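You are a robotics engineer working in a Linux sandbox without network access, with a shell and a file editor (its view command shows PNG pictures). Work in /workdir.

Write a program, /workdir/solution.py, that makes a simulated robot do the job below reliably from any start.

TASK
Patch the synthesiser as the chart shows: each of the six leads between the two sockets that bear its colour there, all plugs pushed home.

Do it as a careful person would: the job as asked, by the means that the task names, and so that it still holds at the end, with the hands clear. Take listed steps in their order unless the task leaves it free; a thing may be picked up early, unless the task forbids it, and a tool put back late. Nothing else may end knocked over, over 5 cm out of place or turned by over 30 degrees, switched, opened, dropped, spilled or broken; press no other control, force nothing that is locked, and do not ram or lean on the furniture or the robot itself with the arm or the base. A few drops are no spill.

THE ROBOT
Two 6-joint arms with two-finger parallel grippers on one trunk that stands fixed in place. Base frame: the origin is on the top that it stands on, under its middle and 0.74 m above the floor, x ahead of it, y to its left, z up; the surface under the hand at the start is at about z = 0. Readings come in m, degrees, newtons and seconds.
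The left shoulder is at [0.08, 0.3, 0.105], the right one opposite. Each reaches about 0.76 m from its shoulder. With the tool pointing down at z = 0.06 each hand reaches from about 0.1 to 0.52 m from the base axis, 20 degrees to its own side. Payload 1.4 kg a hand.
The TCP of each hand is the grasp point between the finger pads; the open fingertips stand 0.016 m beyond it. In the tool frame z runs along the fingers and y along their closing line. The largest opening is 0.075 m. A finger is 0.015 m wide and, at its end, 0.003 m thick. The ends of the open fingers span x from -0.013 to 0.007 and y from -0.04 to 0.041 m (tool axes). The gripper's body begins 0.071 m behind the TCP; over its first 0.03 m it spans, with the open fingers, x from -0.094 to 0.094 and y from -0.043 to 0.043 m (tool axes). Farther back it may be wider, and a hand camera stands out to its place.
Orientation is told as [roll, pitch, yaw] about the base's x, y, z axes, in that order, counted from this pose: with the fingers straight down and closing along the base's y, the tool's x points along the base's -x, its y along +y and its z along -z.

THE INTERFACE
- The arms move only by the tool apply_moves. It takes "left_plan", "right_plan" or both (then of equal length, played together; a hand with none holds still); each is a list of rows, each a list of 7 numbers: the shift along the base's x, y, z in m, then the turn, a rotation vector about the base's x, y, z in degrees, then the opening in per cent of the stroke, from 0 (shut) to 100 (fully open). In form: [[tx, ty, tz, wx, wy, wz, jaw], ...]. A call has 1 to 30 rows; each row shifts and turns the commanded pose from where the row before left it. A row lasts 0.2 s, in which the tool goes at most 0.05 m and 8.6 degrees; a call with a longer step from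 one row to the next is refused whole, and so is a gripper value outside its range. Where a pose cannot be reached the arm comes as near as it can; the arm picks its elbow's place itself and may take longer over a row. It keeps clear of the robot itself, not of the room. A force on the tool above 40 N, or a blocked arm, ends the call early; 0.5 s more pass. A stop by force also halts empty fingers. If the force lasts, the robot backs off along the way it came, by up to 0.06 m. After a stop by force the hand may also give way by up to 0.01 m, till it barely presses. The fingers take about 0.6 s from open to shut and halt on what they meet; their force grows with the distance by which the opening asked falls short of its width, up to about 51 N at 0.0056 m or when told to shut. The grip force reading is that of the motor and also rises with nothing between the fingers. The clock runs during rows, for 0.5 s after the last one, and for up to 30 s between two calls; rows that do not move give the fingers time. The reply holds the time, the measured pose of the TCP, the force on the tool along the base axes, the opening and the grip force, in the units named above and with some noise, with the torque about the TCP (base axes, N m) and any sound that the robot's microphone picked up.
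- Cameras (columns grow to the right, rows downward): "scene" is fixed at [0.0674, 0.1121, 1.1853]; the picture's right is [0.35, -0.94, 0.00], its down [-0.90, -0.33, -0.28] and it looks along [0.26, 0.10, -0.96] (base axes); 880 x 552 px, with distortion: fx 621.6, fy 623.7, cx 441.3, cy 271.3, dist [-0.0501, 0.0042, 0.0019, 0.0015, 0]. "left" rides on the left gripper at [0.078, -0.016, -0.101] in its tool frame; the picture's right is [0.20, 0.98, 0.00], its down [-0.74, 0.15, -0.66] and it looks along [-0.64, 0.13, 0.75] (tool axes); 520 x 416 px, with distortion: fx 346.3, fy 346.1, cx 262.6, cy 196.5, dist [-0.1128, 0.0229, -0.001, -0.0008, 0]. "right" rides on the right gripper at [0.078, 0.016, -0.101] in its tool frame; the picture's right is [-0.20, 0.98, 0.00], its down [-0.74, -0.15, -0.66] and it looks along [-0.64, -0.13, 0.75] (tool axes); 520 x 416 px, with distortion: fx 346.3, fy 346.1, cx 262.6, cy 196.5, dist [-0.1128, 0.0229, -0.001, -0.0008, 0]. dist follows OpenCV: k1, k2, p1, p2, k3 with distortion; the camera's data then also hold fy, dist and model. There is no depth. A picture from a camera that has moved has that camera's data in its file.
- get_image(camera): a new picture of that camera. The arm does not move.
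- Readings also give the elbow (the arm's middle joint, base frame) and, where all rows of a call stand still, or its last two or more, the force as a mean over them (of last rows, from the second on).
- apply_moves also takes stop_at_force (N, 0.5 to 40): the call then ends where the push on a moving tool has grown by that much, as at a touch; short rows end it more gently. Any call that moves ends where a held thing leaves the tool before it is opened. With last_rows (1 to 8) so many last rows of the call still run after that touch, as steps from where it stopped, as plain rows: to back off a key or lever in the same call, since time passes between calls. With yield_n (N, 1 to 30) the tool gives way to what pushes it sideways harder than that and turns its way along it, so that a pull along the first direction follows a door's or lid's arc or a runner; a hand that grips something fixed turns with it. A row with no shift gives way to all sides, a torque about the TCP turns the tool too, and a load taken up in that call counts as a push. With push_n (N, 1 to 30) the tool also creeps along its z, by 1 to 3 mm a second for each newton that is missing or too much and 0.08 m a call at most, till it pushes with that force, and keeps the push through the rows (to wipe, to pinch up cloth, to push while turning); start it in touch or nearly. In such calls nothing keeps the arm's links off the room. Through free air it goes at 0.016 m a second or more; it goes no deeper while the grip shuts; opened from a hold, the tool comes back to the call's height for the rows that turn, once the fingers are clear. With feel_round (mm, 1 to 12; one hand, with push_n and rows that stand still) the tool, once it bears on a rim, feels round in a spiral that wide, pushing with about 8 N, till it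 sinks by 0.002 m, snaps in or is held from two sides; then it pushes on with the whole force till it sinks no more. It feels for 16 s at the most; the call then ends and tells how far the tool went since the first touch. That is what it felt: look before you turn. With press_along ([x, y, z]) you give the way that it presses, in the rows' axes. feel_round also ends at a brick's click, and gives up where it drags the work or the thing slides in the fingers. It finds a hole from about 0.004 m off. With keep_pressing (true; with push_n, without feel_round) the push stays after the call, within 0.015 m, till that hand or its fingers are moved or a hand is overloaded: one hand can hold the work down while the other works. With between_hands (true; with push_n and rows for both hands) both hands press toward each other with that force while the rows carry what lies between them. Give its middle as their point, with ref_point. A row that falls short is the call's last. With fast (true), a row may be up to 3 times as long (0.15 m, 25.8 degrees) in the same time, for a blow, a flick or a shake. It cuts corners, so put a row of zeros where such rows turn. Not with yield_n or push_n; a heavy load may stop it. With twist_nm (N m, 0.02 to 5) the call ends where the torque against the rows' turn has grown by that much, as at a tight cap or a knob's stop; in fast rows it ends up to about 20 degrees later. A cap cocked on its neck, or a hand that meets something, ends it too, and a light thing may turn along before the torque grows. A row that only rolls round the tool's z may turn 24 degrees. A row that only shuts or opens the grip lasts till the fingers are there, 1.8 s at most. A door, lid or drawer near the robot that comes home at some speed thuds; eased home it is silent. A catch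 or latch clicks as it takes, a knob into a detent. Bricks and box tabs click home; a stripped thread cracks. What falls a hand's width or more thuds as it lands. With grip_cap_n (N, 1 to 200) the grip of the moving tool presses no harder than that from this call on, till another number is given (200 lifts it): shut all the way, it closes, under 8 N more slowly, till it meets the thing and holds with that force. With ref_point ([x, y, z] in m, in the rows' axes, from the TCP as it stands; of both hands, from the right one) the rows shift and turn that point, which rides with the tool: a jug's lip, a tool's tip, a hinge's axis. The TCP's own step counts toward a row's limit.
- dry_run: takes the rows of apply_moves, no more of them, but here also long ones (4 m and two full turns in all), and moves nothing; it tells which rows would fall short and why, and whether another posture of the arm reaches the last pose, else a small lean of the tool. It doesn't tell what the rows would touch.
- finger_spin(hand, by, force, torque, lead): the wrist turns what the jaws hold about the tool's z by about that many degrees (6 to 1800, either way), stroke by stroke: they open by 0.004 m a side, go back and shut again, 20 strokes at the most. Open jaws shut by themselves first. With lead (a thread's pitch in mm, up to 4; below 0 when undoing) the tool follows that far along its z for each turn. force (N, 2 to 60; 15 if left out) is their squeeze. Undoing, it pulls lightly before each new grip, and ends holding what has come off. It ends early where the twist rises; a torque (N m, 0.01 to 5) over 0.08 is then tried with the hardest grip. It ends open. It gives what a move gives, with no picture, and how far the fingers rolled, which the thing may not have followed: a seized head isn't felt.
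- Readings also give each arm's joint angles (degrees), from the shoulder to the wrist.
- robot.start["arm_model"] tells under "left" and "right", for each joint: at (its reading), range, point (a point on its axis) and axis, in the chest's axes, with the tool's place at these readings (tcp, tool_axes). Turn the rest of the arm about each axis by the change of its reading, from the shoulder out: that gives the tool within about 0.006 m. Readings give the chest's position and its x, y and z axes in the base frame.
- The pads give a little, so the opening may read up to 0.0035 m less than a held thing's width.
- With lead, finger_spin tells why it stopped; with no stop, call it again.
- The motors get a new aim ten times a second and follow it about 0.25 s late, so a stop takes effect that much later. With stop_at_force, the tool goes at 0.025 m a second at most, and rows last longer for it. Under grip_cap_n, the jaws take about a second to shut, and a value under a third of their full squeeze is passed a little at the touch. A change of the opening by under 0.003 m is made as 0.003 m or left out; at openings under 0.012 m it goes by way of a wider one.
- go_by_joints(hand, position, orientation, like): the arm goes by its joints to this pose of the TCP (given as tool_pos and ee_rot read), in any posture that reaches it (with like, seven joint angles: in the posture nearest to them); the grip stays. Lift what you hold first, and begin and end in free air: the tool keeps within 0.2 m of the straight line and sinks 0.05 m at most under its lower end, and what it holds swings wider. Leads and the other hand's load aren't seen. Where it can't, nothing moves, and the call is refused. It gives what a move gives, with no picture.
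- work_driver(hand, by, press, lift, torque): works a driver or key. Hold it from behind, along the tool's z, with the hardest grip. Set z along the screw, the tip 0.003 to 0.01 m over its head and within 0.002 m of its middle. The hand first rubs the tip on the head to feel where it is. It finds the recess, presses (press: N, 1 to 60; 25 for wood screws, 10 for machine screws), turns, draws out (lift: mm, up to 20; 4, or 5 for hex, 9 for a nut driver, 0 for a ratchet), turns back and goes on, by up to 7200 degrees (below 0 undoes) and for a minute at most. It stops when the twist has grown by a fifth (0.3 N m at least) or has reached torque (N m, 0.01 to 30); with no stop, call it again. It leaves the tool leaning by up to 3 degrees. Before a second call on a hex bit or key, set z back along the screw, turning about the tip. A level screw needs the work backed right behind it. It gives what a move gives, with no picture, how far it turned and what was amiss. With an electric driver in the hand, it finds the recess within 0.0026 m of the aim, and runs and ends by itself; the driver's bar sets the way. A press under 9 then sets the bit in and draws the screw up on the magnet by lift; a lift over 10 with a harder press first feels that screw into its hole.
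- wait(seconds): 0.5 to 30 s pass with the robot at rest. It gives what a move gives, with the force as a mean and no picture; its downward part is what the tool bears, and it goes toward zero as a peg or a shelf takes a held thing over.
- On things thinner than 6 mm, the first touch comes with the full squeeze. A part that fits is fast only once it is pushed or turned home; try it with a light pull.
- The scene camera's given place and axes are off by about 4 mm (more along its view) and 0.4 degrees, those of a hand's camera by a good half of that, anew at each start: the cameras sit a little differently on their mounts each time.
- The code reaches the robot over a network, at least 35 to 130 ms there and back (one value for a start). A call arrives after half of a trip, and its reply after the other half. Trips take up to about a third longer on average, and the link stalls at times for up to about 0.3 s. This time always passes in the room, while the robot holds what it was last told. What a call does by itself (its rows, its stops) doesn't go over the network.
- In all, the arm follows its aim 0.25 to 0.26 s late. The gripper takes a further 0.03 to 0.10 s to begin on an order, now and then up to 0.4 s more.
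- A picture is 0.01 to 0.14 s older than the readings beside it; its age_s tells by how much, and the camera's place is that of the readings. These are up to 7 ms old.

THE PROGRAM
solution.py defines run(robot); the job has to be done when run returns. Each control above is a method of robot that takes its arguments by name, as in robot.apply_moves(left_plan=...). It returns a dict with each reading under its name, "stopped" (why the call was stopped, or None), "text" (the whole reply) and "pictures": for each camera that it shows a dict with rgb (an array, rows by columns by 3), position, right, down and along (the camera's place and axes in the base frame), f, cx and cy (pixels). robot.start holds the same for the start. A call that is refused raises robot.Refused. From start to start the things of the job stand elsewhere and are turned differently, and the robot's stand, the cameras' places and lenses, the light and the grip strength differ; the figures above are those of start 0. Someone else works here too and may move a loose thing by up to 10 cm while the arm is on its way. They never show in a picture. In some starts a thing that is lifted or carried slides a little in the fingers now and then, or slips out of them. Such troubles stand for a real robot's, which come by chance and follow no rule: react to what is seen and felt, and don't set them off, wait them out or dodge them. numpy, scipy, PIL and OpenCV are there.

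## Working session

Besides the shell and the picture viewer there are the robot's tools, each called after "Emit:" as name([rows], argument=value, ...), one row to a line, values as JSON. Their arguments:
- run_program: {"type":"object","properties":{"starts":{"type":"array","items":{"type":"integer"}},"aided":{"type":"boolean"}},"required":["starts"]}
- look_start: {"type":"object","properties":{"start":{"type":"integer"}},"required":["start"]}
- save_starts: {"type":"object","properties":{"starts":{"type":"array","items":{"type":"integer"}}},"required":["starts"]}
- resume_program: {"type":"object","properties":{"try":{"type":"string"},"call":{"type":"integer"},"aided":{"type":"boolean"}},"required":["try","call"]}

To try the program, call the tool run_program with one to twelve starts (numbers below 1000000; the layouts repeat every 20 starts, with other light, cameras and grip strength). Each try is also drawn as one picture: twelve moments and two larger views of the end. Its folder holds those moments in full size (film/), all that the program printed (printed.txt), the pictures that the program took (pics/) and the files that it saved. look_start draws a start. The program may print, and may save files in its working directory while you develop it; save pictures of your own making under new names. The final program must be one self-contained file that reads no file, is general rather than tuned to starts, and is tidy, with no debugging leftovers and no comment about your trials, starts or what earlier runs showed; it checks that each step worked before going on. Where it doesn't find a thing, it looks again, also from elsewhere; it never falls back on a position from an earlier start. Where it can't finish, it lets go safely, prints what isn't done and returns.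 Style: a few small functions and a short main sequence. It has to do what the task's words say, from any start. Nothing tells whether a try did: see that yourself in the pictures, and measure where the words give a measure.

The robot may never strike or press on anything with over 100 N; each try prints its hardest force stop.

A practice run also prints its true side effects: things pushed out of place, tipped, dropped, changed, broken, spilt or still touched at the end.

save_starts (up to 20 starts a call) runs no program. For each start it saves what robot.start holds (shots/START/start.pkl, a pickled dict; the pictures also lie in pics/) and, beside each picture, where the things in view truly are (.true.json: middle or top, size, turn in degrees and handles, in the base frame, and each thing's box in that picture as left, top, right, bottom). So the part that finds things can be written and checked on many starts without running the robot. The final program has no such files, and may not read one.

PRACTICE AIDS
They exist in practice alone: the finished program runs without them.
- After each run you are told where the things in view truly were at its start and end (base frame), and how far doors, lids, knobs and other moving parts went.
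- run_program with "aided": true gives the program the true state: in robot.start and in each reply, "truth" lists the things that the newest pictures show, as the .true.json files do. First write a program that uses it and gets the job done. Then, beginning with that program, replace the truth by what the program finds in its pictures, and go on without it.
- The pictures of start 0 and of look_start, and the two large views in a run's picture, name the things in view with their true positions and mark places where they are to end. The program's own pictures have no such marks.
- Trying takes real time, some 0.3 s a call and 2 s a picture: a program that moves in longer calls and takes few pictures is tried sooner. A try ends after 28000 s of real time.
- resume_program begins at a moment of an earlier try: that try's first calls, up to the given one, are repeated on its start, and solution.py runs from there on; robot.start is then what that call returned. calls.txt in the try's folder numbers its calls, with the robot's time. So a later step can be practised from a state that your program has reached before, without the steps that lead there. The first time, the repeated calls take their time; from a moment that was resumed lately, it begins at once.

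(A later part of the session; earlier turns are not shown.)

Emit:
run_program(starts=[0,3,7,14,1,5], aided=true)

```text
start 0: the program ran to its end; ended at 1718 s after 854 calls; force stops 0; side effects: none; picture: runs/044_start0/film.png
truly, at the start (base frame, m): red lead middle [0.528, -0.11, 0.003]; red plug middle [0.421, -0.092, 0.006], turned 90.0 degrees; red plug middle [0.421, -0.128, 0.006], turned 90.0 degrees; yellow lead middle [0.336, 0.595, 0.012]; yellow plug middle [0.229, 0.611, 0.015], turned 91.0 degrees; yellow plug middle [0.229, 0.576, 0.015], turned 91.0 degrees; blue lead middle [0.601, -0.23, 0.004]; blue plug middle [0.509, -0.174, 0.006], turned 70.0 degrees; blue plug middle [0.494, -0.208, 0.006], turned 68.0 degrees; green lead middle [0.337, 0.525, 0.012]; green plug middle [0.23, 0.541, 0.015], turned 91.0 degrees; green plug middle [0.23, 0.506, 0.015], turned 91.0 degrees; purple lead middle [0.631, -0.237, 0.005]; purple plug middle [0.525, -0.266, 0.007], turned 118.0 degrees; purple plug middle [0.545, -0.306, 0.006], turned 121.0 degrees; orange lead middle [0.343, 0.065, 0.012]
truly, at the end (base frame, m): red lead middle [0.374, 0.342, 0.083]; red plug middle [0.382, 0.4, 0.072], turned -169.0 degrees; red plug middle [0.383, 0.354, 0.072], turned 9.0 degrees; yellow lead middle [0.34, 0.342, 0.092]; yellow plug middle [0.384, 0.262, 0.072], turned 1.0 degrees; yellow plug middle [0.346, 0.4, 0.072], turned 114.0 degrees; blue lead middle [0.405, 0.308, 0.099]; blue plug middle [0.347, 0.354, 0.072], turned -84.0 degrees; blue plug middle [0.385, 0.216, 0.072], turned 169.0 degrees; green lead middle [0.396, 0.285, 0.112]; green plug middle [0.312, 0.307, 0.072], turned 92.0 degrees; green plug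 middle [0.349, 0.216, 0.074], turned -92.0 degrees; purple lead middle [0.401, 0.223, 0.099]; purple plug middle [0.348, 0.262, 0.072], turned -13.0 degrees; purple plug middle [0.35, 0.17, 0.073], turned -22.0 degrees; orange lead middle [0.387, 0.237, 0.111]
plugged 12 views 233 calls 854 real 3069

start 3: the program ran to its end; ended at 1701 s after 831 calls; force stops 1, the hardest at 40 N; side effects: patch lead green a is still touched; patch lead green is still touched; picture: runs/044_start3/film.png
truly, at the start (base frame, m): red lead middle [0.469, -0.249, 0.003]; red plug middle [0.36, -0.244, 0.006], turned 97.0 degrees; red plug middle [0.364, -0.279, 0.006], turned 97.0 degrees; yellow lead middle [0.31, 0.45, 0.012]; yellow plug middle [0.203, 0.467, 0.015], turned 90.0 degrees; yellow plug middle [0.203, 0.433, 0.015], turned 90.0 degrees; blue lead middle [0.499, -0.32, 0.003]; blue plug middle [0.391, -0.316, 0.006], turned 97.0 degrees; blue plug middle [0.395, -0.351, 0.006], turned 97.0 degrees; green lead middle [0.31, 0.38, 0.012]; green plug middle [0.203, 0.397, 0.015], turned 90.0 degrees; purple lead middle [0.511, -0.45, 0.003]; purple plug middle [0.419, -0.392, 0.006], turned 67.0 degrees; purple plug middle [0.406, -0.425, 0.006], turned 67.0 degrees; orange lead middle [0.31, -0.08, 0.012]; orange plug middle [0.203, -0.063, 0.015], turned 90.0 degrees
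truly, at the end (base frame, m): red lead middle [0.418, 0.234, 0.09]; red plug middle [0.354, 0.209, 0.072], turned 76.0 degrees; red plug middle [0.354, 0.255, 0.072], turned 165.0 degrees; yellow lead middle [0.392, 0.189, 0.109]; yellow plug middle [0.318, 0.255, 0.072], turned 75.0 degrees; blue lead middle [0.387, 0.154, 0.118]; blue plug middle [0.318, 0.209, 0.072], turned 156.0 degrees; green lead middle [0.243, -0.022, 0.02]; green plug middle [0.349, -0.032, 0.022], turned -29.0 degrees; green plug middle [0.165, 0.036, 0.017], turned 127.0 degrees; purple lead middle [0.309, 0.05, 0.079]; purple plug middle [0.318, 0.025, 0.072], turned 131.0 degrees; purple plug middle [0.318, 0.117, 0.072], turned -24.0 degrees; orange lead middle [0.317, 0.013, 0.077]; orange plug middle [0.354, 0.025, 0.072], turned 75.0 degrees; orange plug middle [0.282, 0.071, 0.076], turned 44.0 degrees
[1472s v193] Lead between sockets (2, 2) and (4, 1): the plug is not in the fingers.
[1563s v203] Lead between sockets (2, 2) and (4, 1): the plug is not in the fingers.
[1612s v210] Lead between sockets (2, 2) and (4, 1): the plug is not where it should be.
[1629s v212] Lead between sockets (2, 2) and (4, 1): neither hand can get at the plug.
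[1658s v215] Lead between sockets (4, 1) and (2, 2): the plug is not in the fingers.
[1701s v221] Lead between sockets (4, 1) and (2, 2): the left arm stopped short: stopped in row 1 (left hand): the force on the tool passed its limit at 40 N (the readings are from after the stop); the commanded pose is now the measured one.
ABORT
plugged 10 views 222 calls 831 real 3059

start 7: the program ran to its end; ended at 1658 s after 814 calls; force stops 0; side effects: none; picture: runs/044_start7/film.png
truly, at the start (base frame, m): red lead middle [0.498, -0.306, 0.003]; red plug middle [0.391, -0.286, 0.006], turned 89.0 degrees; red plug middle [0.39, -0.321, 0.006], turned 89.0 degrees; yellow lead middle [0.337, 0.403, 0.012]; yellow plug middle [0.229, 0.418, 0.015], turned 91.0 degrees; yellow plug middle [0.23, 0.383, 0.015], turned 91.0 degrees; blue lead middle [0.629, -0.351, 0.003]; blue plug middle [0.521, -0.363, 0.006], turned 106.0 degrees; blue plug middle [0.531, -0.397, 0.006], turned 106.0 degrees; green lead middle [0.338, 0.333, 0.012]; green plug middle [0.23, 0.348, 0.015], turned 91.0 degrees; green plug middle [0.231, 0.313, 0.015], turned 91.0 degrees; purple lead middle [0.549, -0.429, 0.003]; purple plug middle [0.447, -0.465, 0.006], turned 119.0 degrees; purple plug middle [0.463, -0.495, 0.006], turned 118.0 degrees; orange lead middle [0.346, -0.127, 0.012]
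truly, at the end (base frame, m): red lead middle [0.429, 0.213, 0.086]; red plug middle [0.385, 0.161, 0.072], turned -16.0 degrees; red plug middle [0.384, 0.207, 0.072], turned 153.0 degrees; yellow lead middle [0.346, 0.114, 0.085]; yellow plug middle [0.348, 0.206, 0.073], turned 24.0 degrees; blue lead middle [0.42, 0.106, 0.108]; green lead middle [0.337, 0.32, 0.012]; green plug middle [0.231, 0.303, 0.015], turned 104.0 degrees; green plug middle [0.235, 0.287, 0.015], turned 102.0 degrees; synthesiser board middle [0.34, 0.092, 0.005], turned -89.0 degrees; patch tempo knob middle [0.43, 0.208, 0.068], turned to 60.0 degrees (shut 0.0, open 270.0); patch synthesiser middle [0.37, 0.092, 0.036], turned -89.0 degrees; patch tune knob middle [0.431, 0.162, 0.068], turned to 91.0 degrees (shut 0.0, open 270.0); patch rate knob middle [0.432, 0.116, 0.068], turned to 122.0 degrees (shut 0.0, open 270.0); teal t-shirt middle [0.429, 0.582, 0.043], its own corners (two of the hem, then the upper outer ends) [[0.521, 0.592, 0.003], [0.418, 0.567, 0.003], [0.512, 0.694, 0.015], [0.497, 0.523, 0.001]], the middle of its top edge [0.319, 0.614, 0.005], 12% lying open
truly, parts that move: patch tempo knob turns from 0 (shut) to 270 (open) degrees: 60 at the start, 60 to 60 on the way, 60 at the end; patch tune knob turns from 0 (shut) to 270 (open) degrees: 91 at the start, 91 to 91 on the way, 91 at the end; patch rate knob turns from 0 (shut) to 270 (open) degrees: 122 at the start, 122 to 122 on the way, 122 at the end
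[383s v45] Lead between sockets (0, 1) and (3, 0): the plug is not where it should be.
[1543s v182] Lead between sockets (2, 2) and (4, 1): the left hand did not get hold of the plug.
[1565s v184] Lead between sockets (2, 2) and (4, 1): the right arm stopped short: None.
[1593s v186] Lead between sockets (2, 2) and (4, 1): the right arm stopped short: None.
[1623s v188] Lead between sockets (2, 2) and (4, 1): the right arm stopped short: None.
[1658s v191] Lead between sockets (2, 2) and (4, 1): the right arm stopped short: None.
ABORT
plugged 10 views 192 calls 814 real 2807

start 14: the program ran to its end; ended at 1565 s after 799 calls; force stops 0; side effects: none; picture: runs/044_start14/film.png
truly, at the start (base frame, m): red lead middle [0.489, -0.21, 0.003]; red plug middle [0.382, -0.192, 0.006], turned 90.0 degrees; red plug middle [0.382, -0.227, 0.006], turned 90.0 degrees; yellow lead middle [0.323, 0.496, 0.012]; yellow plug middle [0.215, 0.513, 0.015], turned 91.0 degrees; yellow plug middle [0.216, 0.478, 0.015], turned 91.0 degrees; blue lead middle [0.514, -0.277, 0.003]; blue plug middle [0.407, -0.259, 0.006], turned 89.0 degrees; blue plug middle [0.407, -0.294, 0.006], turned 89.0 degrees; green lead middle [0.324, 0.426, 0.012]; green plug middle [0.216, 0.443, 0.015], turned 91.0 degrees; green plug middle [0.217, 0.408, 0.015], turned 91.0 degrees; purple lead middle [0.526, -0.358, 0.003]; purple plug middle [0.418, -0.351, 0.006], turned 96.0 degrees; purple plug middle [0.422, -0.386, 0.006], turned 96.0 degrees; orange plug middle [0.222, -0.052, 0.015], turned 91.0 degrees
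truly, at the end (base frame, m): red lead middle [0.426, 0.283, 0.077]; red plug middle [0.368, 0.302, 0.072], turned 179.0 degrees; red plug middle [0.369, 0.256, 0.072], turned 169.0 degrees; yellow lead middle [0.411, 0.243, 0.093]; yellow plug middle [0.332, 0.301, 0.072], turned 85.0 degrees; yellow plug middle [0.37, 0.164, 0.072], turned 161.0 degrees; blue lead middle [0.406, 0.204, 0.107]; blue plug middle [0.371, 0.118, 0.072], turned 157.0 degrees; blue plug middle [0.333, 0.255, 0.072], turned 165.0 degrees; green lead middle [0.368, 0.15, 0.117]; green plug middle [0.334, 0.117, 0.072], turned 161.0 degrees; green plug middle [0.297, 0.209, 0.072], turned 68.0 degrees; purple lead middle [0.395, 0.123, 0.102]; purple plug middle [0.334, 0.163, 0.072], turned 58.0 degrees; purple plug middle [0.335, 0.071, 0.072], turned 144.0 degrees; orange lead middle [0.315, 0.08, 0.081]
truly, parts that move: patch volume knob turns from 0 (shut) to 270 (open) degrees: 215 at the start, 215 to 215 on the way, 215 at the end; patch tone knob turns from 0 (shut) to 270 (open) degrees: 184 at the start, 184 to 184 on the way, 184 at the end; patch decay knob turns from 0 (shut) to 270 (open) degrees: 153 at the start, 153 to 153 on the way, 153 at the end; patch tempo knob turns from 0 (shut) to 270 (open) degrees: 60 at the start, 60 to 60 on the way, 60 at the end; patch tune knob turns from 0 (shut) to 270 (open) degrees: 91 at the start, 91 to 91 on the way, 91 at the end; patch rate knob turns from 0 (shut) to 270 (open) degrees: 122 at the start, 122 to 122 on the way, 122 at the end
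[1441s v197] Lead between sockets (2, 2) and (4, 1): the plug is not in the fingers.
plugged 12 views 214 calls 799 real 2909

start 1: the program ran to its end; ended at 1813 s after 910 calls; force stops 0; side effects: none; picture: runs/044_start1/film.png
truly, at the start (base frame, m): red lead middle [0.455, -0.26, 0.003]; red plug middle [0.347, -0.247, 0.006], turned 92.0 degrees; red plug middle [0.349, -0.282, 0.006], turned 92.0 degrees; yellow lead middle [0.304, 0.45, 0.012]; yellow plug middle [0.196, 0.434, 0.015], turned 89.0 degrees; blue lead middle [0.556, -0.326, 0.003]; blue plug middle [0.449, -0.307, 0.006], turned 89.0 degrees; blue plug middle [0.449, -0.342, 0.006], turned 89.0 degrees; green lead middle [0.303, 0.38, 0.012]; green plug middle [0.196, 0.399, 0.015], turned 89.0 degrees; green plug middle [0.195, 0.364, 0.015], turned 89.0 degrees; purple lead middle [0.498, -0.416, 0.003]; purple plug middle [0.39, -0.399, 0.006], turned 91.0 degrees; purple plug middle [0.391, -0.434, 0.006], turned 91.0 degrees; orange lead middle [0.295, -0.08, 0.012]; orange plug middle [0.188, -0.061, 0.015], turned 89.0 degrees
truly, at the end (base frame, m): red lead middle [0.402, 0.224, 0.075]; red plug middle [0.344, 0.254, 0.072], turned 164.0 degrees; red plug middle [0.343, 0.208, 0.072], turned 158.0 degrees; yellow lead middle [0.375, 0.179, 0.098]; yellow plug middle [0.308, 0.254, 0.072], turned 74.0 degrees; yellow plug middle [0.341, 0.116, 0.072], turned 147.0 degrees; blue lead middle [0.376, 0.152, 0.105]; blue plug middle [0.341, 0.07, 0.072], turned 134.0 degrees; blue plug middle [0.307, 0.208, 0.072], turned 154.0 degrees; green lead middle [0.315, 0.092, 0.096]; green plug middle [0.27, 0.163, 0.072], turned -124.0 degrees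; green plug middle [0.304, 0.07, 0.074], turned -101.0 degrees; purple lead middle [0.367, 0.07, 0.107]; purple plug middle [0.304, 0.024, 0.072], turned 175.0 degrees; purple plug middle [0.305, 0.116, 0.072], turned -26.0 degrees; orange lead middle [0.308, 0.043, 0.081]
[904s v118] Lead between sockets (3, 1) and (5, 1): the right hand cannot reach [ 0.359 -0.192  0.229].
[1231s v159] Lead between sockets (5, 0) and (4, 2): the plug is not in the fingers.
[1526s v205] Lead between sockets (2, 2) and (4, 1): the left arm stopped short: None.
plugged 12 views 246 calls 910 real 3273

start 5: the program ran to its end; ended at 1614 s after 789 calls; force stops 0; side effects: patch lead orange a is still touched; patch lead purple is still touched; patch lead orange is still touched; picture: runs/044_start5/film.png
truly, at the start (base frame, m): red lead middle [0.553, -0.196, 0.003]; red plug middle [0.445, -0.187, 0.006], turned 94.0 degrees; red plug middle [0.448, -0.222, 0.006], turned 94.0 degrees; yellow lead middle [0.336, 0.5, 0.012]; yellow plug middle [0.229, 0.518, 0.015], turned 90.0 degrees; yellow plug middle [0.229, 0.483, 0.015], turned 90.0 degrees; blue lead middle [0.638, -0.283, 0.003]; blue plug middle [0.535, -0.25, 0.006], turned 81.0 degrees; blue plug middle [0.53, -0.285, 0.006], turned 81.0 degrees; green lead middle [0.336, 0.43, 0.012]; green plug middle [0.229, 0.448, 0.015], turned 90.0 degrees; green plug middle [0.228, 0.413, 0.015], turned 90.0 degrees; purple lead middle [0.47, -0.391, 0.003]; purple plug middle [0.391, -0.317, 0.006], turned 56.0 degrees; purple plug middle [0.372, -0.346, 0.006], turned 56.0 degrees; orange lead middle [0.333, -0.03, 0.012]
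truly, at the end (base frame, m): red lead middle [0.435, 0.288, 0.072]; red plug middle [0.378, 0.304, 0.072], turned 177.0 degrees; red plug middle [0.378, 0.259, 0.072], turned 170.0 degrees; yellow lead middle [0.415, 0.26, 0.085]; yellow plug middle [0.342, 0.305, 0.072], turned 87.0 degrees; yellow plug middle [0.377, 0.167, 0.072], turned -23.0 degrees; blue lead middle [0.413, 0.198, 0.115]; blue plug middle [0.377, 0.121, 0.072], turned 156.0 degrees; blue plug middle [0.342, 0.259, 0.072], turned -151.0 degrees; green lead middle [0.335, 0.431, 0.012]; green plug middle [0.229, 0.447, 0.015], turned 90.0 degrees; green plug middle [0.227, 0.414, 0.015], turned 91.0 degrees; purple lead middle [0.397, 0.116, 0.096]; purple plug middle [0.341, 0.167, 0.074], turned 60.0 degrees; purple plug middle [0.34, 0.075, 0.072], turned 66.0 degrees; orange lead middle [0.377, -0.015, 0.051]
truly, parts that move: patch volume knob turns from 0 (shut) to 270 (open) degrees: 215 at the start, 215 to 215 on the way, 215 at the end; patch tone knob turns from 0 (shut) to 270 (open) degrees: 184 at the start, 184 to 184 on the way, 184 at the end; patch tempo knob turns from 0 (shut) to 270 (open) degrees: 60 at the start, 60 to 60 on the way, 60 at the end; patch decay knob turns from 0 (shut) to 270 (open) degrees: 153 at the start, 153 to 153 on the way, 153 at the end; patch tune knob turns from 0 (shut) to 270 (open) degrees: 91 at the start, 91 to 91 on the way, 91 at the end
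[911s v121] Lead between sockets (3, 1) and (5, 1): the right hand cannot reach [ 0.364 -0.188  0.189].
[1218s v155] Lead between sockets (5, 0) and (4, 2): the plug is not in the fingers.
[1328s v167] Lead between sockets (5, 0) and (4, 2): the plug is not in the fingers.
[1446s v180] Lead between sockets (5, 0) and (4, 2): the plug is not in the fingers.
[1586s v197] Lead between sockets (5, 0) and (4, 2): neither hand can get at the plug.
[1614s v200] Lead between sockets (5, 0) and (4, 2): the plug is not in the fingers.
ABORT
plugged 8 views 201 calls 789 real 2930
```

```bash
cd /workdir
python3 sum.py 044 | cut -c1-330
```

```text
## 044_start0
c48 red: v23[426 -96 4] h-179 d7 Ra114 M182....1.6|(6.1,1.9)T2....-8.4 push1 => (00) 273/379
c115 red: v42[351 634 20] h108 d8 La-65 M209 lw123...-6.5 push3 => (10) 392/601
c168 yellow: v61[228 578 16] h180 d9 La90 M389..3.2|(5.6,2.7)T4....-7.6 push3 => (01) 567/893
c249 yellow: v77[245 650 15] h125 d4 lw147 La70 M197..2.0|(5.3,-0.5)T4...-7.7 push3 => (30) 676/1101
c307 blue: v92[499 -209 9] h159 d-6 Ra114 M243....-7.4 push1 => (40) 770/1266
c351 blue: v103[344 9 20] h-124 d5 La90 M141 v107lH(8,-1,-4)t0m.93...0.5|(2.5,0.9)T2...-7.4 push1 => (11) 883/1446
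c410 purple: F1.9 v120rL(0,12,3)t30m.54 Ra90 La-75 M188...2.8|(5.0,-1.1)T1..-7.6 push2 => (51) 1068/1729
c493 purple: v139[366 8 27] h-108 d24 La60 M147 rw024..-5.7 push1 => (31) 1162/1894
c540 orange: v150[240 47 15] h-176 d-1 La100 M208...-5.8 push4 => (50) 1289/2109
c604 orange: v164[382 35 18] h-121 d-0 La90 M143...0.8|(2.7,-0.9)....-0.4|(2.6,-1.4)...-0.6|(3.0,-0.9)..-4.4 push2 => (42) 1417/2387
c682 green: v188[228 542 19] h-179 d3 La100 M413 rw024...1.3|(3.5,-0.1)T0...-7.2 push1 => (22) 1552/2656
c753 green: v206[242 557 20] h97 d-0 La-75 M198 v209rH(1,-0,-0)t5m.48 rw027....0.6|(0.5,1.1)T0...-2.9|(-2.9,1.1)T1....2.5|(3.4,0.4)T1....-3.8 push11 => (41) 1704/3055
 INSPECT redo set() n12
## 044_start1
c42 red: v21[348 -248 4] h-176 d4 Ra114 M246....3.0|(6.7,-1.9)T3..-6.7 push2 => (00) 234/358
c94 red: v35[317 443 18] h110 d5 La90 M194...0.9|(5.1,-1.0)T2..-5.0 push2 => (10) 352/571
c152 yellow: v50[195 467 18] h179 d-1 La100 M285 v53rH(0,2,0)t0m.45...-8.0 push1 => (01) 465/768
c204 yellow: v62[296 482 17] h114 d0 La90 M194....-9.1 push3 => (30) 577/970
c259 blue: v75[451 -309 0] h-180 d4 Ra114 M310 v80lH(6,-1,-7)t2m.95....3.8|(4.7,-4.7)T2....-7.2 push2 => (40) 706/1191
c329 blue: v94[297 -121 23] h-128 d0 lw148 La90 M129 lw143....2.6|(5.4,-0.3)T5....-7.7 push4 => (11) 827/1405
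c396 purple: v112[391 -400 2] h-180 d-2 Ra114 M400 v117lH(5,-1,-9)t7m.95 
    !! c433 v118 the right hand cannot reach [0.359 -0.192 0.229].
   c438 purple: v121[164 12 22] h72 d-3 lw155 La90 M204 lw16....1.6|(3.7,-2.2)T2..-3.3 push2 => (51) 1038/1742
c500 purple: v137[265 -185 23] h-120 d-2 La-55 M130 v139rH(2,3,9)t9m.78 rw024..-5.2 push1 => (31) 1135/1920
c548 orange: v148[193 -99 20] h179 d-3 La90 M214 v152lH(9,-0,-4)t1m.83....8.9|(19.6,-3.3)T90 
    !! c598 v159 the plug is not in the fingers.
   c602 orange: v162[167 64 17] h-113 d4 La-75 M208....-6.7 push5 => (50) 1355/2343
c659 orange: v175[326 -126 17] h-124 d-5 La-65 M147 v177rH(9,1,3)t4m.86....1.7|(2.2,-2.1)....1.9|(2.1,-2.9)....1.6|(4.8,-2.4)....-5.4 push3 => (42) 1493/2655
c750 green: <None ["left hand out of reach, approached as far a> <None ["left hand out of reach, approached as far a> 
    !! c764 v205 the left arm stopped short: None.
   c764 green: v208[194 397 18] h177 d2 La80 M294 v212lH(7,0,-4)t0m.96...2.8|(4.4,-2.5)T1..-3.8 push1 => (22) 1659/2932
c826 green: v223[296 346 21] h137 d21 La80 M195....1.0|(6.7,-2.7)T2...-1.3|(5.2,-1.9)T1..-4.7 push5 => (41) 1782/3242
 INSPECT redo set() n12
## 044_start14
c35 red: v18[385 -193 5] h-179 d7 Ra114 M210....-0.4|(2.7,-0.5)T3....-7.9 push3 => (00) 224/338
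c93 red: v34[346 484 18] h114 d11 La80 M194....-0.2|(2.8,-0.6)T2...-8.2 push2 => (10) 342/562
c155 yellow: v51[218 516 17] h180 d-3 La90 M349....-7.0 push3 => (01) 457/784
c211 yellow: v64[377 551 14] h93 d2 La-75 M195....-7.6 push3 => (30) 594/1092
c280 blue: v80[409 -259 6] h-180 d3 Ra114 M260....-7.6 push4 => (40) 688/1251
c327 blue: v91[327 -70 21] h-127 d4 La90 M139 v93rH(7,0,0)t13m.78 v95lH(7,-1,-2)t1m.94...-7.8 push3 => (11) 786/1413
c378 purple: v103[424 -386 8] h-174 d2 Ra114 M308....-7.3 push2 => (51) 882/1564
c425 purple: v115[291 -182 16] h-115 d11 La-45 M122 v117rH(4,3,10)t2m.87 v119lH(8,-0,-1)t1m.93...-7.5 push1 => (31) 981/1750
c474 orange: v127[224 -21 17] h-178 d-1 La90 M207 v131lH(7,-1,-4)t3m.86....0.2|(2.6,-0.8)T4....-0.2|(2.6,-0.7)T3....-0.6|(2.7,-0.4)T3...0.1|(0.2,-0.8)T3....-4.4 push5 => (50) 1135/2097
c575 orange: v159[338 -181 14] h-114 d3 lw152 La-45 M123 v165lH(7,-1,-2)t1m.91 lw154...-7.1 push3 => (42) 1240/2297
c631 green: v173[216 406 17] h-176 d4 La90 M356...-6.3 push1 => (22) 1349/2513
c685 green: v186[311 402 25] h119 d28 La80 M161....0.1|(-16.8,-4.6)T2 
    !! c735 v197 the plug is not in the fingers.
   c739 green: v200[215 49 25] h125 d27 La80 M161....-6.5 push3 => (41) 1546/2891
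 INSPECT redo set() n12
## 044_start3
c39 red: v20[364 -277 4] h-172 d5 Ra114 M218...1.2|(3.2,0.2)T2..-6.4 push2 => (00) 224/359
c87 red: v33[311 463 21] h132 d5 La90 M198....1.3|(3.9,-1.7)T3....-8.3 push3 => (10) 351/599
c154 yellow: v51[203 436 16] h-180 d-1 La90 M317 v54rH(1,1,0)t1m.58..2.5|(3.9,0.3)T2...-5.2 push2 => (01) 473/850
c214 yellow: v66[326 421 19] h129 d-2 La90 M193....-7.8 push3 => (30) 582/1043
c267 blue: v79[391 -316 3] h-172 d2 Ra114 M302 v81lH(5,-1,-8)t2m.96...2.4|(4.8,-4.5)T1....-8.7 push2 => (40) 684/1230
c320 blue: v94[316 -116 22] h-126 d3 La90 M134 rw029..-6.6 push1 => (11) 782/1380
c368 purple: v105[419 -392 2] h159 d2 Ra114 M368 v109lH(5,-1,-7)t3m.96....1.8|(3.1,-2.3)T1....-7.6 push3 => (51) 899/1574
c430 purple: v123[250 -220 15] h-112 d9 La-45 M126 v125rH(5,3,10)t3m.85..-3.4 push2 => (31) 1017/1787
c489 orange: v136[208 -62 18] h179 d-5 La90 M215 v140lH(10,0,-3)t2m.81..2.4|(3.5,-0.5)T4....-6.4 push5 => (50) 1138/2022
c553 orange: v152[312 -229 12] h-121 d3 v154lL(-2,3,3)t36m.54 La-55l12 M123....-6.1 push4 => (42) 1260/2247
c616 green: <None ["left hand out of reach, approached as far a> La80 M323..3.4|(4.4,-1.7)T2....-7.5 push1 => (22) 1383/2502
c679 green: v184[303 359 25] h118 d27 La80 M167 v188lH(8,-1,-2)t0m.93... 
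    !! c724 v193 the plug is not in the fingers.
   c728 green: v196[196 27 24] h97 d24 v196lL(-7,-2,-17)t18m.76 La80 M167. 
    !! c768 v203 the plug is not in the fingers.
   c772 green: v206[234 44 28] h28 d33 lw v209lL(1,-0,-1)t30m.83 v210lL(24,2,-24)t0m.00 
    !! c793 v210 the plug is not where it should be.
   c793 green: Finf 
    !! c798 v212 neither hand can get at the plug.
    <pop> pull2 UNPLUG.. 
    !! c811 v215 the plug is not in the fingers.
   c815 green: v218[305 -65 18] h-83 d9 v218lL(-3,23,-8)t36m.67 v219lL(2,11,-6)t25m.51 v220lL(10,9,-19)t8m.70 v221lL(-2,0,3)t34m.71 <stopped in row 1 (left hand): the force on the too> 
    !! c831 v221 the left arm stopped short: stopped in row 1 (left hand): the force on the tool passed its limit at 40 N (the readings are from after the stop); the commanded pose is now the measured one.
## 044_start5
c32 red: v16[449 -189 1] h-179 d5 Ra114 M228..2.7|(5.2,0.8)T2...-8.1 push1 => (00) 208/324
c80 red: v29[338 499 17] h116 d6 La90 M197..-0.1|(2.8,-0.4)T3..-4.6 push3 => (10) 323/534
c136 yellow: v43[230 518 17] h178 d-2 La90 M350..0.4|(1.2,0.3)T0..-3.9 push2 => (01) 441/762
c193 yellow: v57[384 553 14] h92 d0 La-75 M199....-7.7 push4 => (30) 572/1074
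c262 blue: v73[540 -252 0] h168 d-6 rw103 Ra114 M307 v79lH(7,-1,-7)t5m.96....2.0|(3.6,-1.3)T2....-0.8|(1.2,-2.0)T2....-0.8|(3.4,-1.0)T2...-4.7 push3 => (40) 730/1342
c360 blue: v102[347 -78 22] h-122 d6 rw Ra114 M125 lw156...-8.2 push1 => (11) 829/1470
c410 purple: v114[373 -350 2] h147 d2 Ra114 M277 
    !! c450 v121 the right hand cannot reach [0.364 -0.188 0.189].
   c455 purple: v124[338 393 20] h-85 d-3 La100 M320....-6.0 push2 => (51) 1036/1795
c510 purple: v137[317 -108 18] h-114 d7 Ra114 M122....-8.8 push3 => (31) 1124/1939
c554 orange: v148[231 -13 17] h-178 d1 La90 M206. 
    !! c596 v155 the plug is not in the fingers.
   c600 orange: v158[324 395 16] h79 d1 La-75l-12 M348... 
    !! c647 v167 the plug is not in the fingers.
   c651 orange: v170[342 387 13] h-28 d-0 lw122 La-55 M344 v172rH(12,4,12)t25m.76 v173rH(-3,-10,-2)t3m.59. 
    !! c706 v180 the plug is not in the fingers.
   c710 orange: v183[339 396 15] h-58 d2 La80 M349....-4.3 push5 => (50) 1570/2849
c770 orange: Finf 
    !! c777 v197 neither hand can get at the plug.
    <pop> pull1 UNPLUG.. 
    !! c789 v200 the plug is not in the fingers.
## 044_start7
c31 red: v16[390 -322 5] h180 d4 Ra114 M252..-5.7 push4 => (00) 202/295
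c72 red: v25[327 459 8] h112 d5 La80 M165 v28rH(0,2,0)t2m.36....-1.1|(3.1,-1.8)T4...-8.6 push4 => (10) 332/527
c137 yellow: v42[229 418 16] h-178 d-1 La100 M241 v45rH(0,1,0)t0m.23 
    !! c157 v45 the plug is not where it should be.
   c162 yellow: v48[178 -6 11] h-146 d-1 La90 M212 v50rH(7,1,2)t12m.81....-5.5 push4 => (30) 528/828
c221 yellow: v61[374 -179 22] h-101 d23 lw155 La-45l24 M127 lw157...-6.9 push4 => (01) 637/1013
c274 blue: v74[521 -364 4] h-163 d-5 Ra114 M385...-3.7|(-1.6,2.1)T1..2.8|(3.4,-3.2)T1...-0.8|(2.5,-3.2)T1...-4.9 push2 => (40) 759/1263
c342 blue: v95[329 -185 18] h-132 d5 La90l12 M128...-6.7 push30! pull7..-3.9 push30! pull1..-6.7 push2 => (11) 983/1751
c474 purple: v111[446 -465 5] h-151 d1 Ra114 M463....-4.3 push12 => (51) 1086/1945
c527 purple: v122[325 -271 9] h-102 d19 v123rL(-3,-2,-8)t0m.57 v126rL(-3,-2,-8)t2m.59 v128rL(0,-1,8)t5m.86 Ra114 M123...-5.6 push5 => (31) 1209/2133
c596 orange: v139[243 -112 16] h-178 d-1 La100 M219?...-2.9|(-0.4,-0.7).??.3.0|(4.0,-0.8)...?-5.5 push18 => (50) 1366/2489
c690 orange: v162[328 -273 8] h-109 d22 Ra114 M129....-7.5 push5 => (42) 1457/2643
c737 green: v173[234 288 16] h175 d9 v173lL(2,6,6)t26m.51 lw v176lL(1,-5,1)t45m.37 v177lL(0,0,-1)t12m.39 v178lL(-1,-9,-6)t30m.79 lw v180lL(-3,14,2)t40m.43 v181lL(0,6,4)t45m.91 lw 
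    !! c782 v182 the left hand did not get hold of the plug.
   c782 green: <None ['right hand out of reach, approached as far > 
    !! c788 v184 the right arm stopped short: None.
   c788 green: <None ['right hand out of reach, approached as far > 
    !! c795 v186 the right arm stopped short: None.
   c795 green: Finf <None ['right hand out of reach, approached as far > 
    !! c802 v188 the right arm stopped short: None.
   c802 green: Finf v191rL(-1,-12,3)t32m.59 <None ['right hand out of reach, approached as far > 
    !! c814 v191 the right arm stopped short: None.
```

```bash
cd /workdir && ls && wc -l p1_arm.py p2_see.py p3_plan.py p4_job.py dev.py && cat p1_arm.py
```

```text
base.py
build.sh
c1.py
c2.py
c3.py
c4.py
c5.py
c6.py
c7.py
c8.py
c9.py
cal1.py
cal2.py
cal3.py
cal4.py
col1.py
dev.py
e10.py
e2.py
e20.py
e21.py
e22.py
e23.py
e24.py
e25.py
e3.py
e4.py
e5.py
e6.py
e7.py
e8.py
e9.py
h1.py
h2.py
h3.py
h4.py
h5.py
kin.py
lim.py
mk.sh
off.py
old
old2
old3
only.py
p1_arm.py
p2_see.py
p3_plan.py
p4_job.py
pan.py
pics
runs
sh.py
shots
solution.py
start0
sum.py
sy.py
t1.py
t10.py
t11.py
t12.py
t2.py
t20.py
t21.py
t22.py
t23.py
t3.py
t4.py
t5.py
t6.py
t7.py
t8.py
t9.py
tmp
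tools.py
v.py
v2.py
vis0.py
x1.py
x2.py
x3.py
x4.py
x5.py
x6.py
x7.py
x8.py
y1.py
y2.py
y3.py
  252 p1_arm.py
  548 p2_see.py
  163 p3_plan.py
  430 p4_job.py
  119 dev.py
 1512 total
"""Patch the synthesiser as its chart shows.

The hand cameras find the socket grid, which also serves to calibrate both arms, and read the
chart. The left hand takes each plug, stands it upright in its fingers against a wall of the
synthesiser and pushes it home. The right hand fetches plugs that lie out of the left one's reach.
Lengths are in metres and angles in degrees; a pose is a position and a rotation matrix.
"""
import itertools
from contextlib import suppress

import cv2
import numpy as np
from scipy.interpolate import interp1d
from scipy.optimize import least_squares
from scipy.spatial.transform import Rotation, Slerp

X, Y, Z = np.eye(3)

# The arm. Its joints: base, shoulder, elbow, wrist pitch, wrist swing, wrist roll.
UPPER_ARM, FOREARM, WRIST = 0.264, np.array([0.245, 0, 0.06]), 0.074
PADS = 0.012 * Z                                  # the point that holds a plug, seen from the TCP
HAND = np.array([0.044, 0, 0.1663]) + PADS
TOOL_AHEAD = np.array([[0, 0, 1.0], [0, 1, 0], [-1, 0, 0]])
TOOL_DOWN = np.diag([-1.0, 1, -1])
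LOWEST = np.array([-130, -60, -58, -87, -87, -117.0])
HIGHEST = np.array([130, 110, 51, 87, 87, 117.0])
STROKE = 0.075
# Outlines in tool axes, from the pads: a finger as (x, thickness, z), then body and camera.
FINGER = np.array([[[-0.004, 0.003, 0.004], [0.007, 0.003, 0.004]],
                   [[-0.026, 0.009, -0.026], [0.010, 0.009, -0.026]],
                   [[-0.045, 0.024, -0.060], [0.013, 0.024, -0.060]],
                   [[-0.045, 0.026, -0.085], [0.016, 0.026, -0.085]]])
BODY = np.array([[x, y, z] for x in (-0.094, -0.045, 0.02) for y in (-0.043, 0, 0.043)
                 for z in (-0.068, -0.12)]
                + [[x, y, z] for x, z in ((0.09, -0.105), (0.1, -0.14)) for y in (-0.04, 0, 0.04)])


class Trouble(Exception):
    """A step did not work out."""


def unit(v):
    return np.asarray(v, float) / np.linalg.norm(v)


def distance(a, b):
    return float(np.linalg.norm(np.subtract(a, b)))


def turn(vector):
    """The rotation matrix of a rotation vector."""
    return cv2.Rodrigues(np.radians(np.asarray(vector, float)))[0]


def turn_vector(R):
    return np.degrees(cv2.Rodrigues(R)[0].ravel())


def frame(z, x):
    """Axes with z as given and x as near to the given one as can be."""
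    z = unit(z)
    x = unit(x - z * np.dot(x, z))
    return np.column_stack([x, np.cross(z, x), z])


def heading(degrees, dip=0.0):
    a, d = np.radians(degrees), np.radians(dip)
    return np.array([np.cos(a) * np.cos(d), np.sin(a) * np.cos(d), -np.sin(d)])


def bearing(v):
    return np.degrees(np.arctan2(v[1], v[0]))


def paced(path, step):
    """Poses along a path, one for each row. They slow down toward its end, so that the hand does not shake there."""
    places, turns = np.array([p for p, _ in path]), Rotation.from_matrix([R for _, R in path])
    lengths = np.maximum(np.linalg.norm(np.diff(places, axis=0), axis=1) / step,
                         np.degrees((turns[1:] * turns[:-1].inv()).magnitude()) / 6)
    marks = np.cumsum(np.r_[0, lengths + 1e-6])
    stops = marks[-1] - np.cumsum(np.minimum(1, 0.13 * np.arange(marks[-1] + 9)))
    stops = stops[stops > 0][::-1]
    return zip(interp1d(marks, places, axis=0)(stops), Slerp(marks, turns)(stops).as_matrix())


def forward(foot, q):
    """The pose of the pads at these joint angles."""
    base = turn(q[0] * Z)
    upper, fore, wrist = (base @ turn(a * Y) for a in np.cumsum(q[1:4]))
    R = wrist @ turn(q[4] * Z) @ turn(q[5] * X) @ TOOL_AHEAD
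    links = 0.02 * base[:, 0] + UPPER_ARM * upper[:, 2] + fore @ FOREARM + WRIST * wrist[:, 0]
    return foot + links + R @ HAND, R


def inverse(foot, p, R):
    """The joint angles for one or many poses of the pads; NaN beyond the arm's length."""
    x, y, z = np.moveaxis(p - R @ HAND - foot, -1, 0)
    base, (mx, my, mz) = np.arctan2(y, x), (R @ TOOL_AHEAD.T).T.swapaxes(0, 1)
    ahead, aside = np.cos(base) * mx + np.sin(base) * my, np.cos(base) * my - np.sin(base) * mx
    pitch = np.arctan2(-mz[0], ahead[0])
    pitch = pitch + 2 * np.pi * (pitch < -2)
    u, v = np.hypot(x, y) - 0.02 - WRIST * np.cos(pitch), z + WRIST * np.sin(pitch)
    d, a, b = np.hypot(u, v), UPPER_ARM, np.linalg.norm(FOREARM)
    with np.errstate(invalid="ignore"):
        shoulder = np.arctan2(u, v) - np.arccos((a * a + d * d - b * b) / (2 * a * d))
        elbow = np.arccos((d * d - a * a - b * b) / (2 * a * b)) - np.arctan2(FOREARM[0], FOREARM[2])
        return np.degrees([base, shoulder, elbow, pitch - shoulder - elbow,
                           np.arcsin(aside[0]), np.arctan2(-aside[2], aside[1])]).T


def finger_points(width):
    """Corner points of both fingers at this opening: finger, station, corner, xyz."""
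    inner = FINGER * [1, 0, 1]
    one = np.concatenate([inner, FINGER], axis=1) + Y * width / 2
    return np.array([one, one * [1, -1, 1]])


class Arm:
    """One arm with its camera. Poses are true ones: the readings put right by `errors`."""

    def __init__(self, robot, name, room):
        self.robot, self.name, self.room = robot, name, room
        start = robot.start
        base_joint = start["arm_model"][name]["point"][0]
        self.foot = np.add(start["chest position"], np.multiply(base_joint, [1, 1, 0]))
        self.errors = np.zeros(15)       # of the joints' zeros, the camera's turn and place, and the foot's place
        self.white = np.ones(3)          # the colour of the panel in this camera
        self.opening = STROKE
        self.note(start)
        self.first = self.aim = p, R = self.read
        camera = start["pictures"][name]
        self.mount = R.T @ (camera["position"] - p), R.T @ camera_axes(camera)

    def note(self, reply):
        roll, pitch, yaw = reply[self.name + "_ee_rot"]
        R = turn(yaw * Z) @ turn(pitch * Y) @ turn(roll * X) @ TOOL_DOWN
        self.read = reply[self.name + "_tool_pos"] + R @ PADS, R
        self.width, self.force = reply[self.name + "_grip_width"], reply[self.name + "_ft_force"]

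    def pose_at(self, q):
        return forward(self.foot + self.errors[12:], q + self.errors[:6])

    def joints(self, p, R):
        return inverse(self.foot + self.errors[12:], p, R) - self.errors[:6]

    def true_pose(self, read=None):
        return self.pose_at(inverse(self.foot, *(read or self.read)))

    def camera_pose(self, p, R):
        return p + R @ (self.mount[0] + self.errors[9:12]), R @ turn(self.errors[6:9]) @ self.mount[1]

    def slack(self, p, R):
        """How far the nearest joint is from its limit at this pose. A stretched elbow has little to give."""
        q = self.joints(p, R)
        return np.nan_to_num(np.minimum((q - LOWEST) / [1, 1, 2, 1, 1, 1], HIGHEST - q).min(-1), nan=-90)

    def outward(self, p):
        return unit((p - self.foot) * [1, 1, 0])

    def reachable(self, p, R):
        """The pose leant, and if need be moved, outward or inward as little as it takes to be in reach."""
        out = self.outward(p)
        for shift, lean in itertools.product((0, 0.03, -0.03, 0.06, -0.06, 0.1), sorted(range(-40, 80, 2), key=abs)):
            pose = p + out * shift, turn(lean * np.cross(out, Z)) @ R
            if self.slack(*pose) > 2:
                return pose
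        raise Trouble(f"the {self.name} hand cannot reach {np.round(p, 3)}")

    def follow(self, poses, step=0.035, **options):
        """Go straight from pose to pose, as far as the joints allow, in rows of `step`; gives the replies' text."""
        rows, (p0, R0) = [], self.aim
        for pose in paced([self.true_pose(self.aim), *poses], step):
            if self.slack(*pose) < -10:
                raise Trouble(f"the {self.name} hand cannot reach {np.round(pose[0], 3)}")
            p1, R1 = forward(self.foot, np.clip(self.joints(*pose), LOWEST, HIGHEST))
            shift, twist = p1 - R1 @ PADS - p0 + R0 @ PADS, turn_vector(R1 @ R0.T)
            count = 1 + int(max(np.linalg.norm(shift) / 0.045, np.linalg.norm(twist) / 8))
            rows += [np.r_[shift, twist] / count] * count
            p0, R0 = p1, R1
        self.aim = p0, R0
        return "".join(self.send(rows[i:i + 30], **options) for i in range(0, len(rows), 30))

    def send(self, rows, **options):
        plan = [[*map(float, row), 100 * self.opening / STROKE] for row in rows]
        reply = self.robot.apply_moves(**{self.name + "_plan": plan}, **options)
        self.note(reply)
        if reply["stopped"] or "out of reach" in reply["text"]:
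            self.aim = self.read
            raise Trouble(f"the {self.name} arm stopped short: {reply['stopped']}")
        return reply["text"]

    def grip(self, opening, squeeze=200):
        self.opening = opening
        self.send([np.zeros(6)], grip_cap_n=squeeze)

    def shift(self, by, step=0.02):
        """Move the aim by this much, whatever the hand touches."""
        p, R = self.true_pose(self.aim)
        return self.follow([(p + by, R)], step)

    def lift(self, by):
        """Stop pressing and rise this far from where the hand is."""
        self.follow([(self.true_pose()[0] + Z * by, self.true_pose(self.aim)[1])], 0.02)

    def go(self, p, R, step=0.02):
        """Go from free air straight to a nearby pose, making up for the arm's sag."""
        self.aim = self.read
        self.follow([(p, R)], step)

    def way(self, p, R, height):
        """Poses that lead up, across and down to the given pose. The pads cross at `height` or more."""
        def aloft(p, R):
            return p + Z * max(0, height - p[2], self.room.intrusion(p + BODY @ R.T).max())

        p0, R0 = self.true_pose()
        q0, q1 = self.joints(p0, R0), self.joints(*self.reachable(p, R))
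        top0, top1 = aloft(p0, R0), aloft(p, R)
        radii = [distance(a[:2], self.foot[:2]) for a in (p0, p)]
        bearings = [bearing(a - self.foot) for a in (p0, p)]
        poses = [(p0 + (top0 - p0) * k, R0) for k in (0.25, 0.5, 1) if top0[2] > p0[2] + 0.002]
        count = 1 + int(max(distance(top0, top1) / 0.035, np.abs(q1 - q0).max() / 7))
        for k in np.linspace(0, 1, count + 1)[1:]:
            radius, angle, z = (np.interp(k, (0, 1), pair) for pair in (radii, bearings, (top0[2], top1[2])))
            axes = self.pose_at(q0 + (q1 - q0) * k)[1]
            poses.append((aloft(np.r_[(self.foot + radius * heading(angle))[:2], z], axes), axes))
        poses += [(top1 + (p - top1) * k, R) for k in (0.5, 0.75, 1) if top1[2] > p[2]]
        return [self.reachable(*pose) for pose in poses]

    def travel(self, p, R, height=0.16):
        self.aim = self.read
        self.follow(self.way(p, R, height))

    def view_pose(self, eye, target, camera_side=None):
        """The pose that puts the camera near `eye` with `target` in sight beyond the fingers."""
        sight = unit([0, -0.22, 1])

        def misfit(q):
            place, axes = self.camera_pose(*self.pose_at(q))
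            return np.r_[(place - eye) * 4, (axes @ sight - unit(target - place)) * 5,
                         (q[5] - (camera_side or 0)) * (0.02 if camera_side else 0.002)]

        guess = [np.clip(bearing(eye - self.foot), -90, 90), 0, 0, 50, 0, camera_side or 0]
        return self.pose_at(least_squares(misfit, guess, bounds=(LOWEST + 7, HIGHEST - 7), max_nfev=30).x)

    def look(self):
        return View(self, self.robot.get_image(camera=self.name)["pictures"][self.name])


def camera_axes(camera):
    left, _, right = np.linalg.svd(np.column_stack([camera["right"], camera["down"], camera["along"]]))
    return left @ right
```

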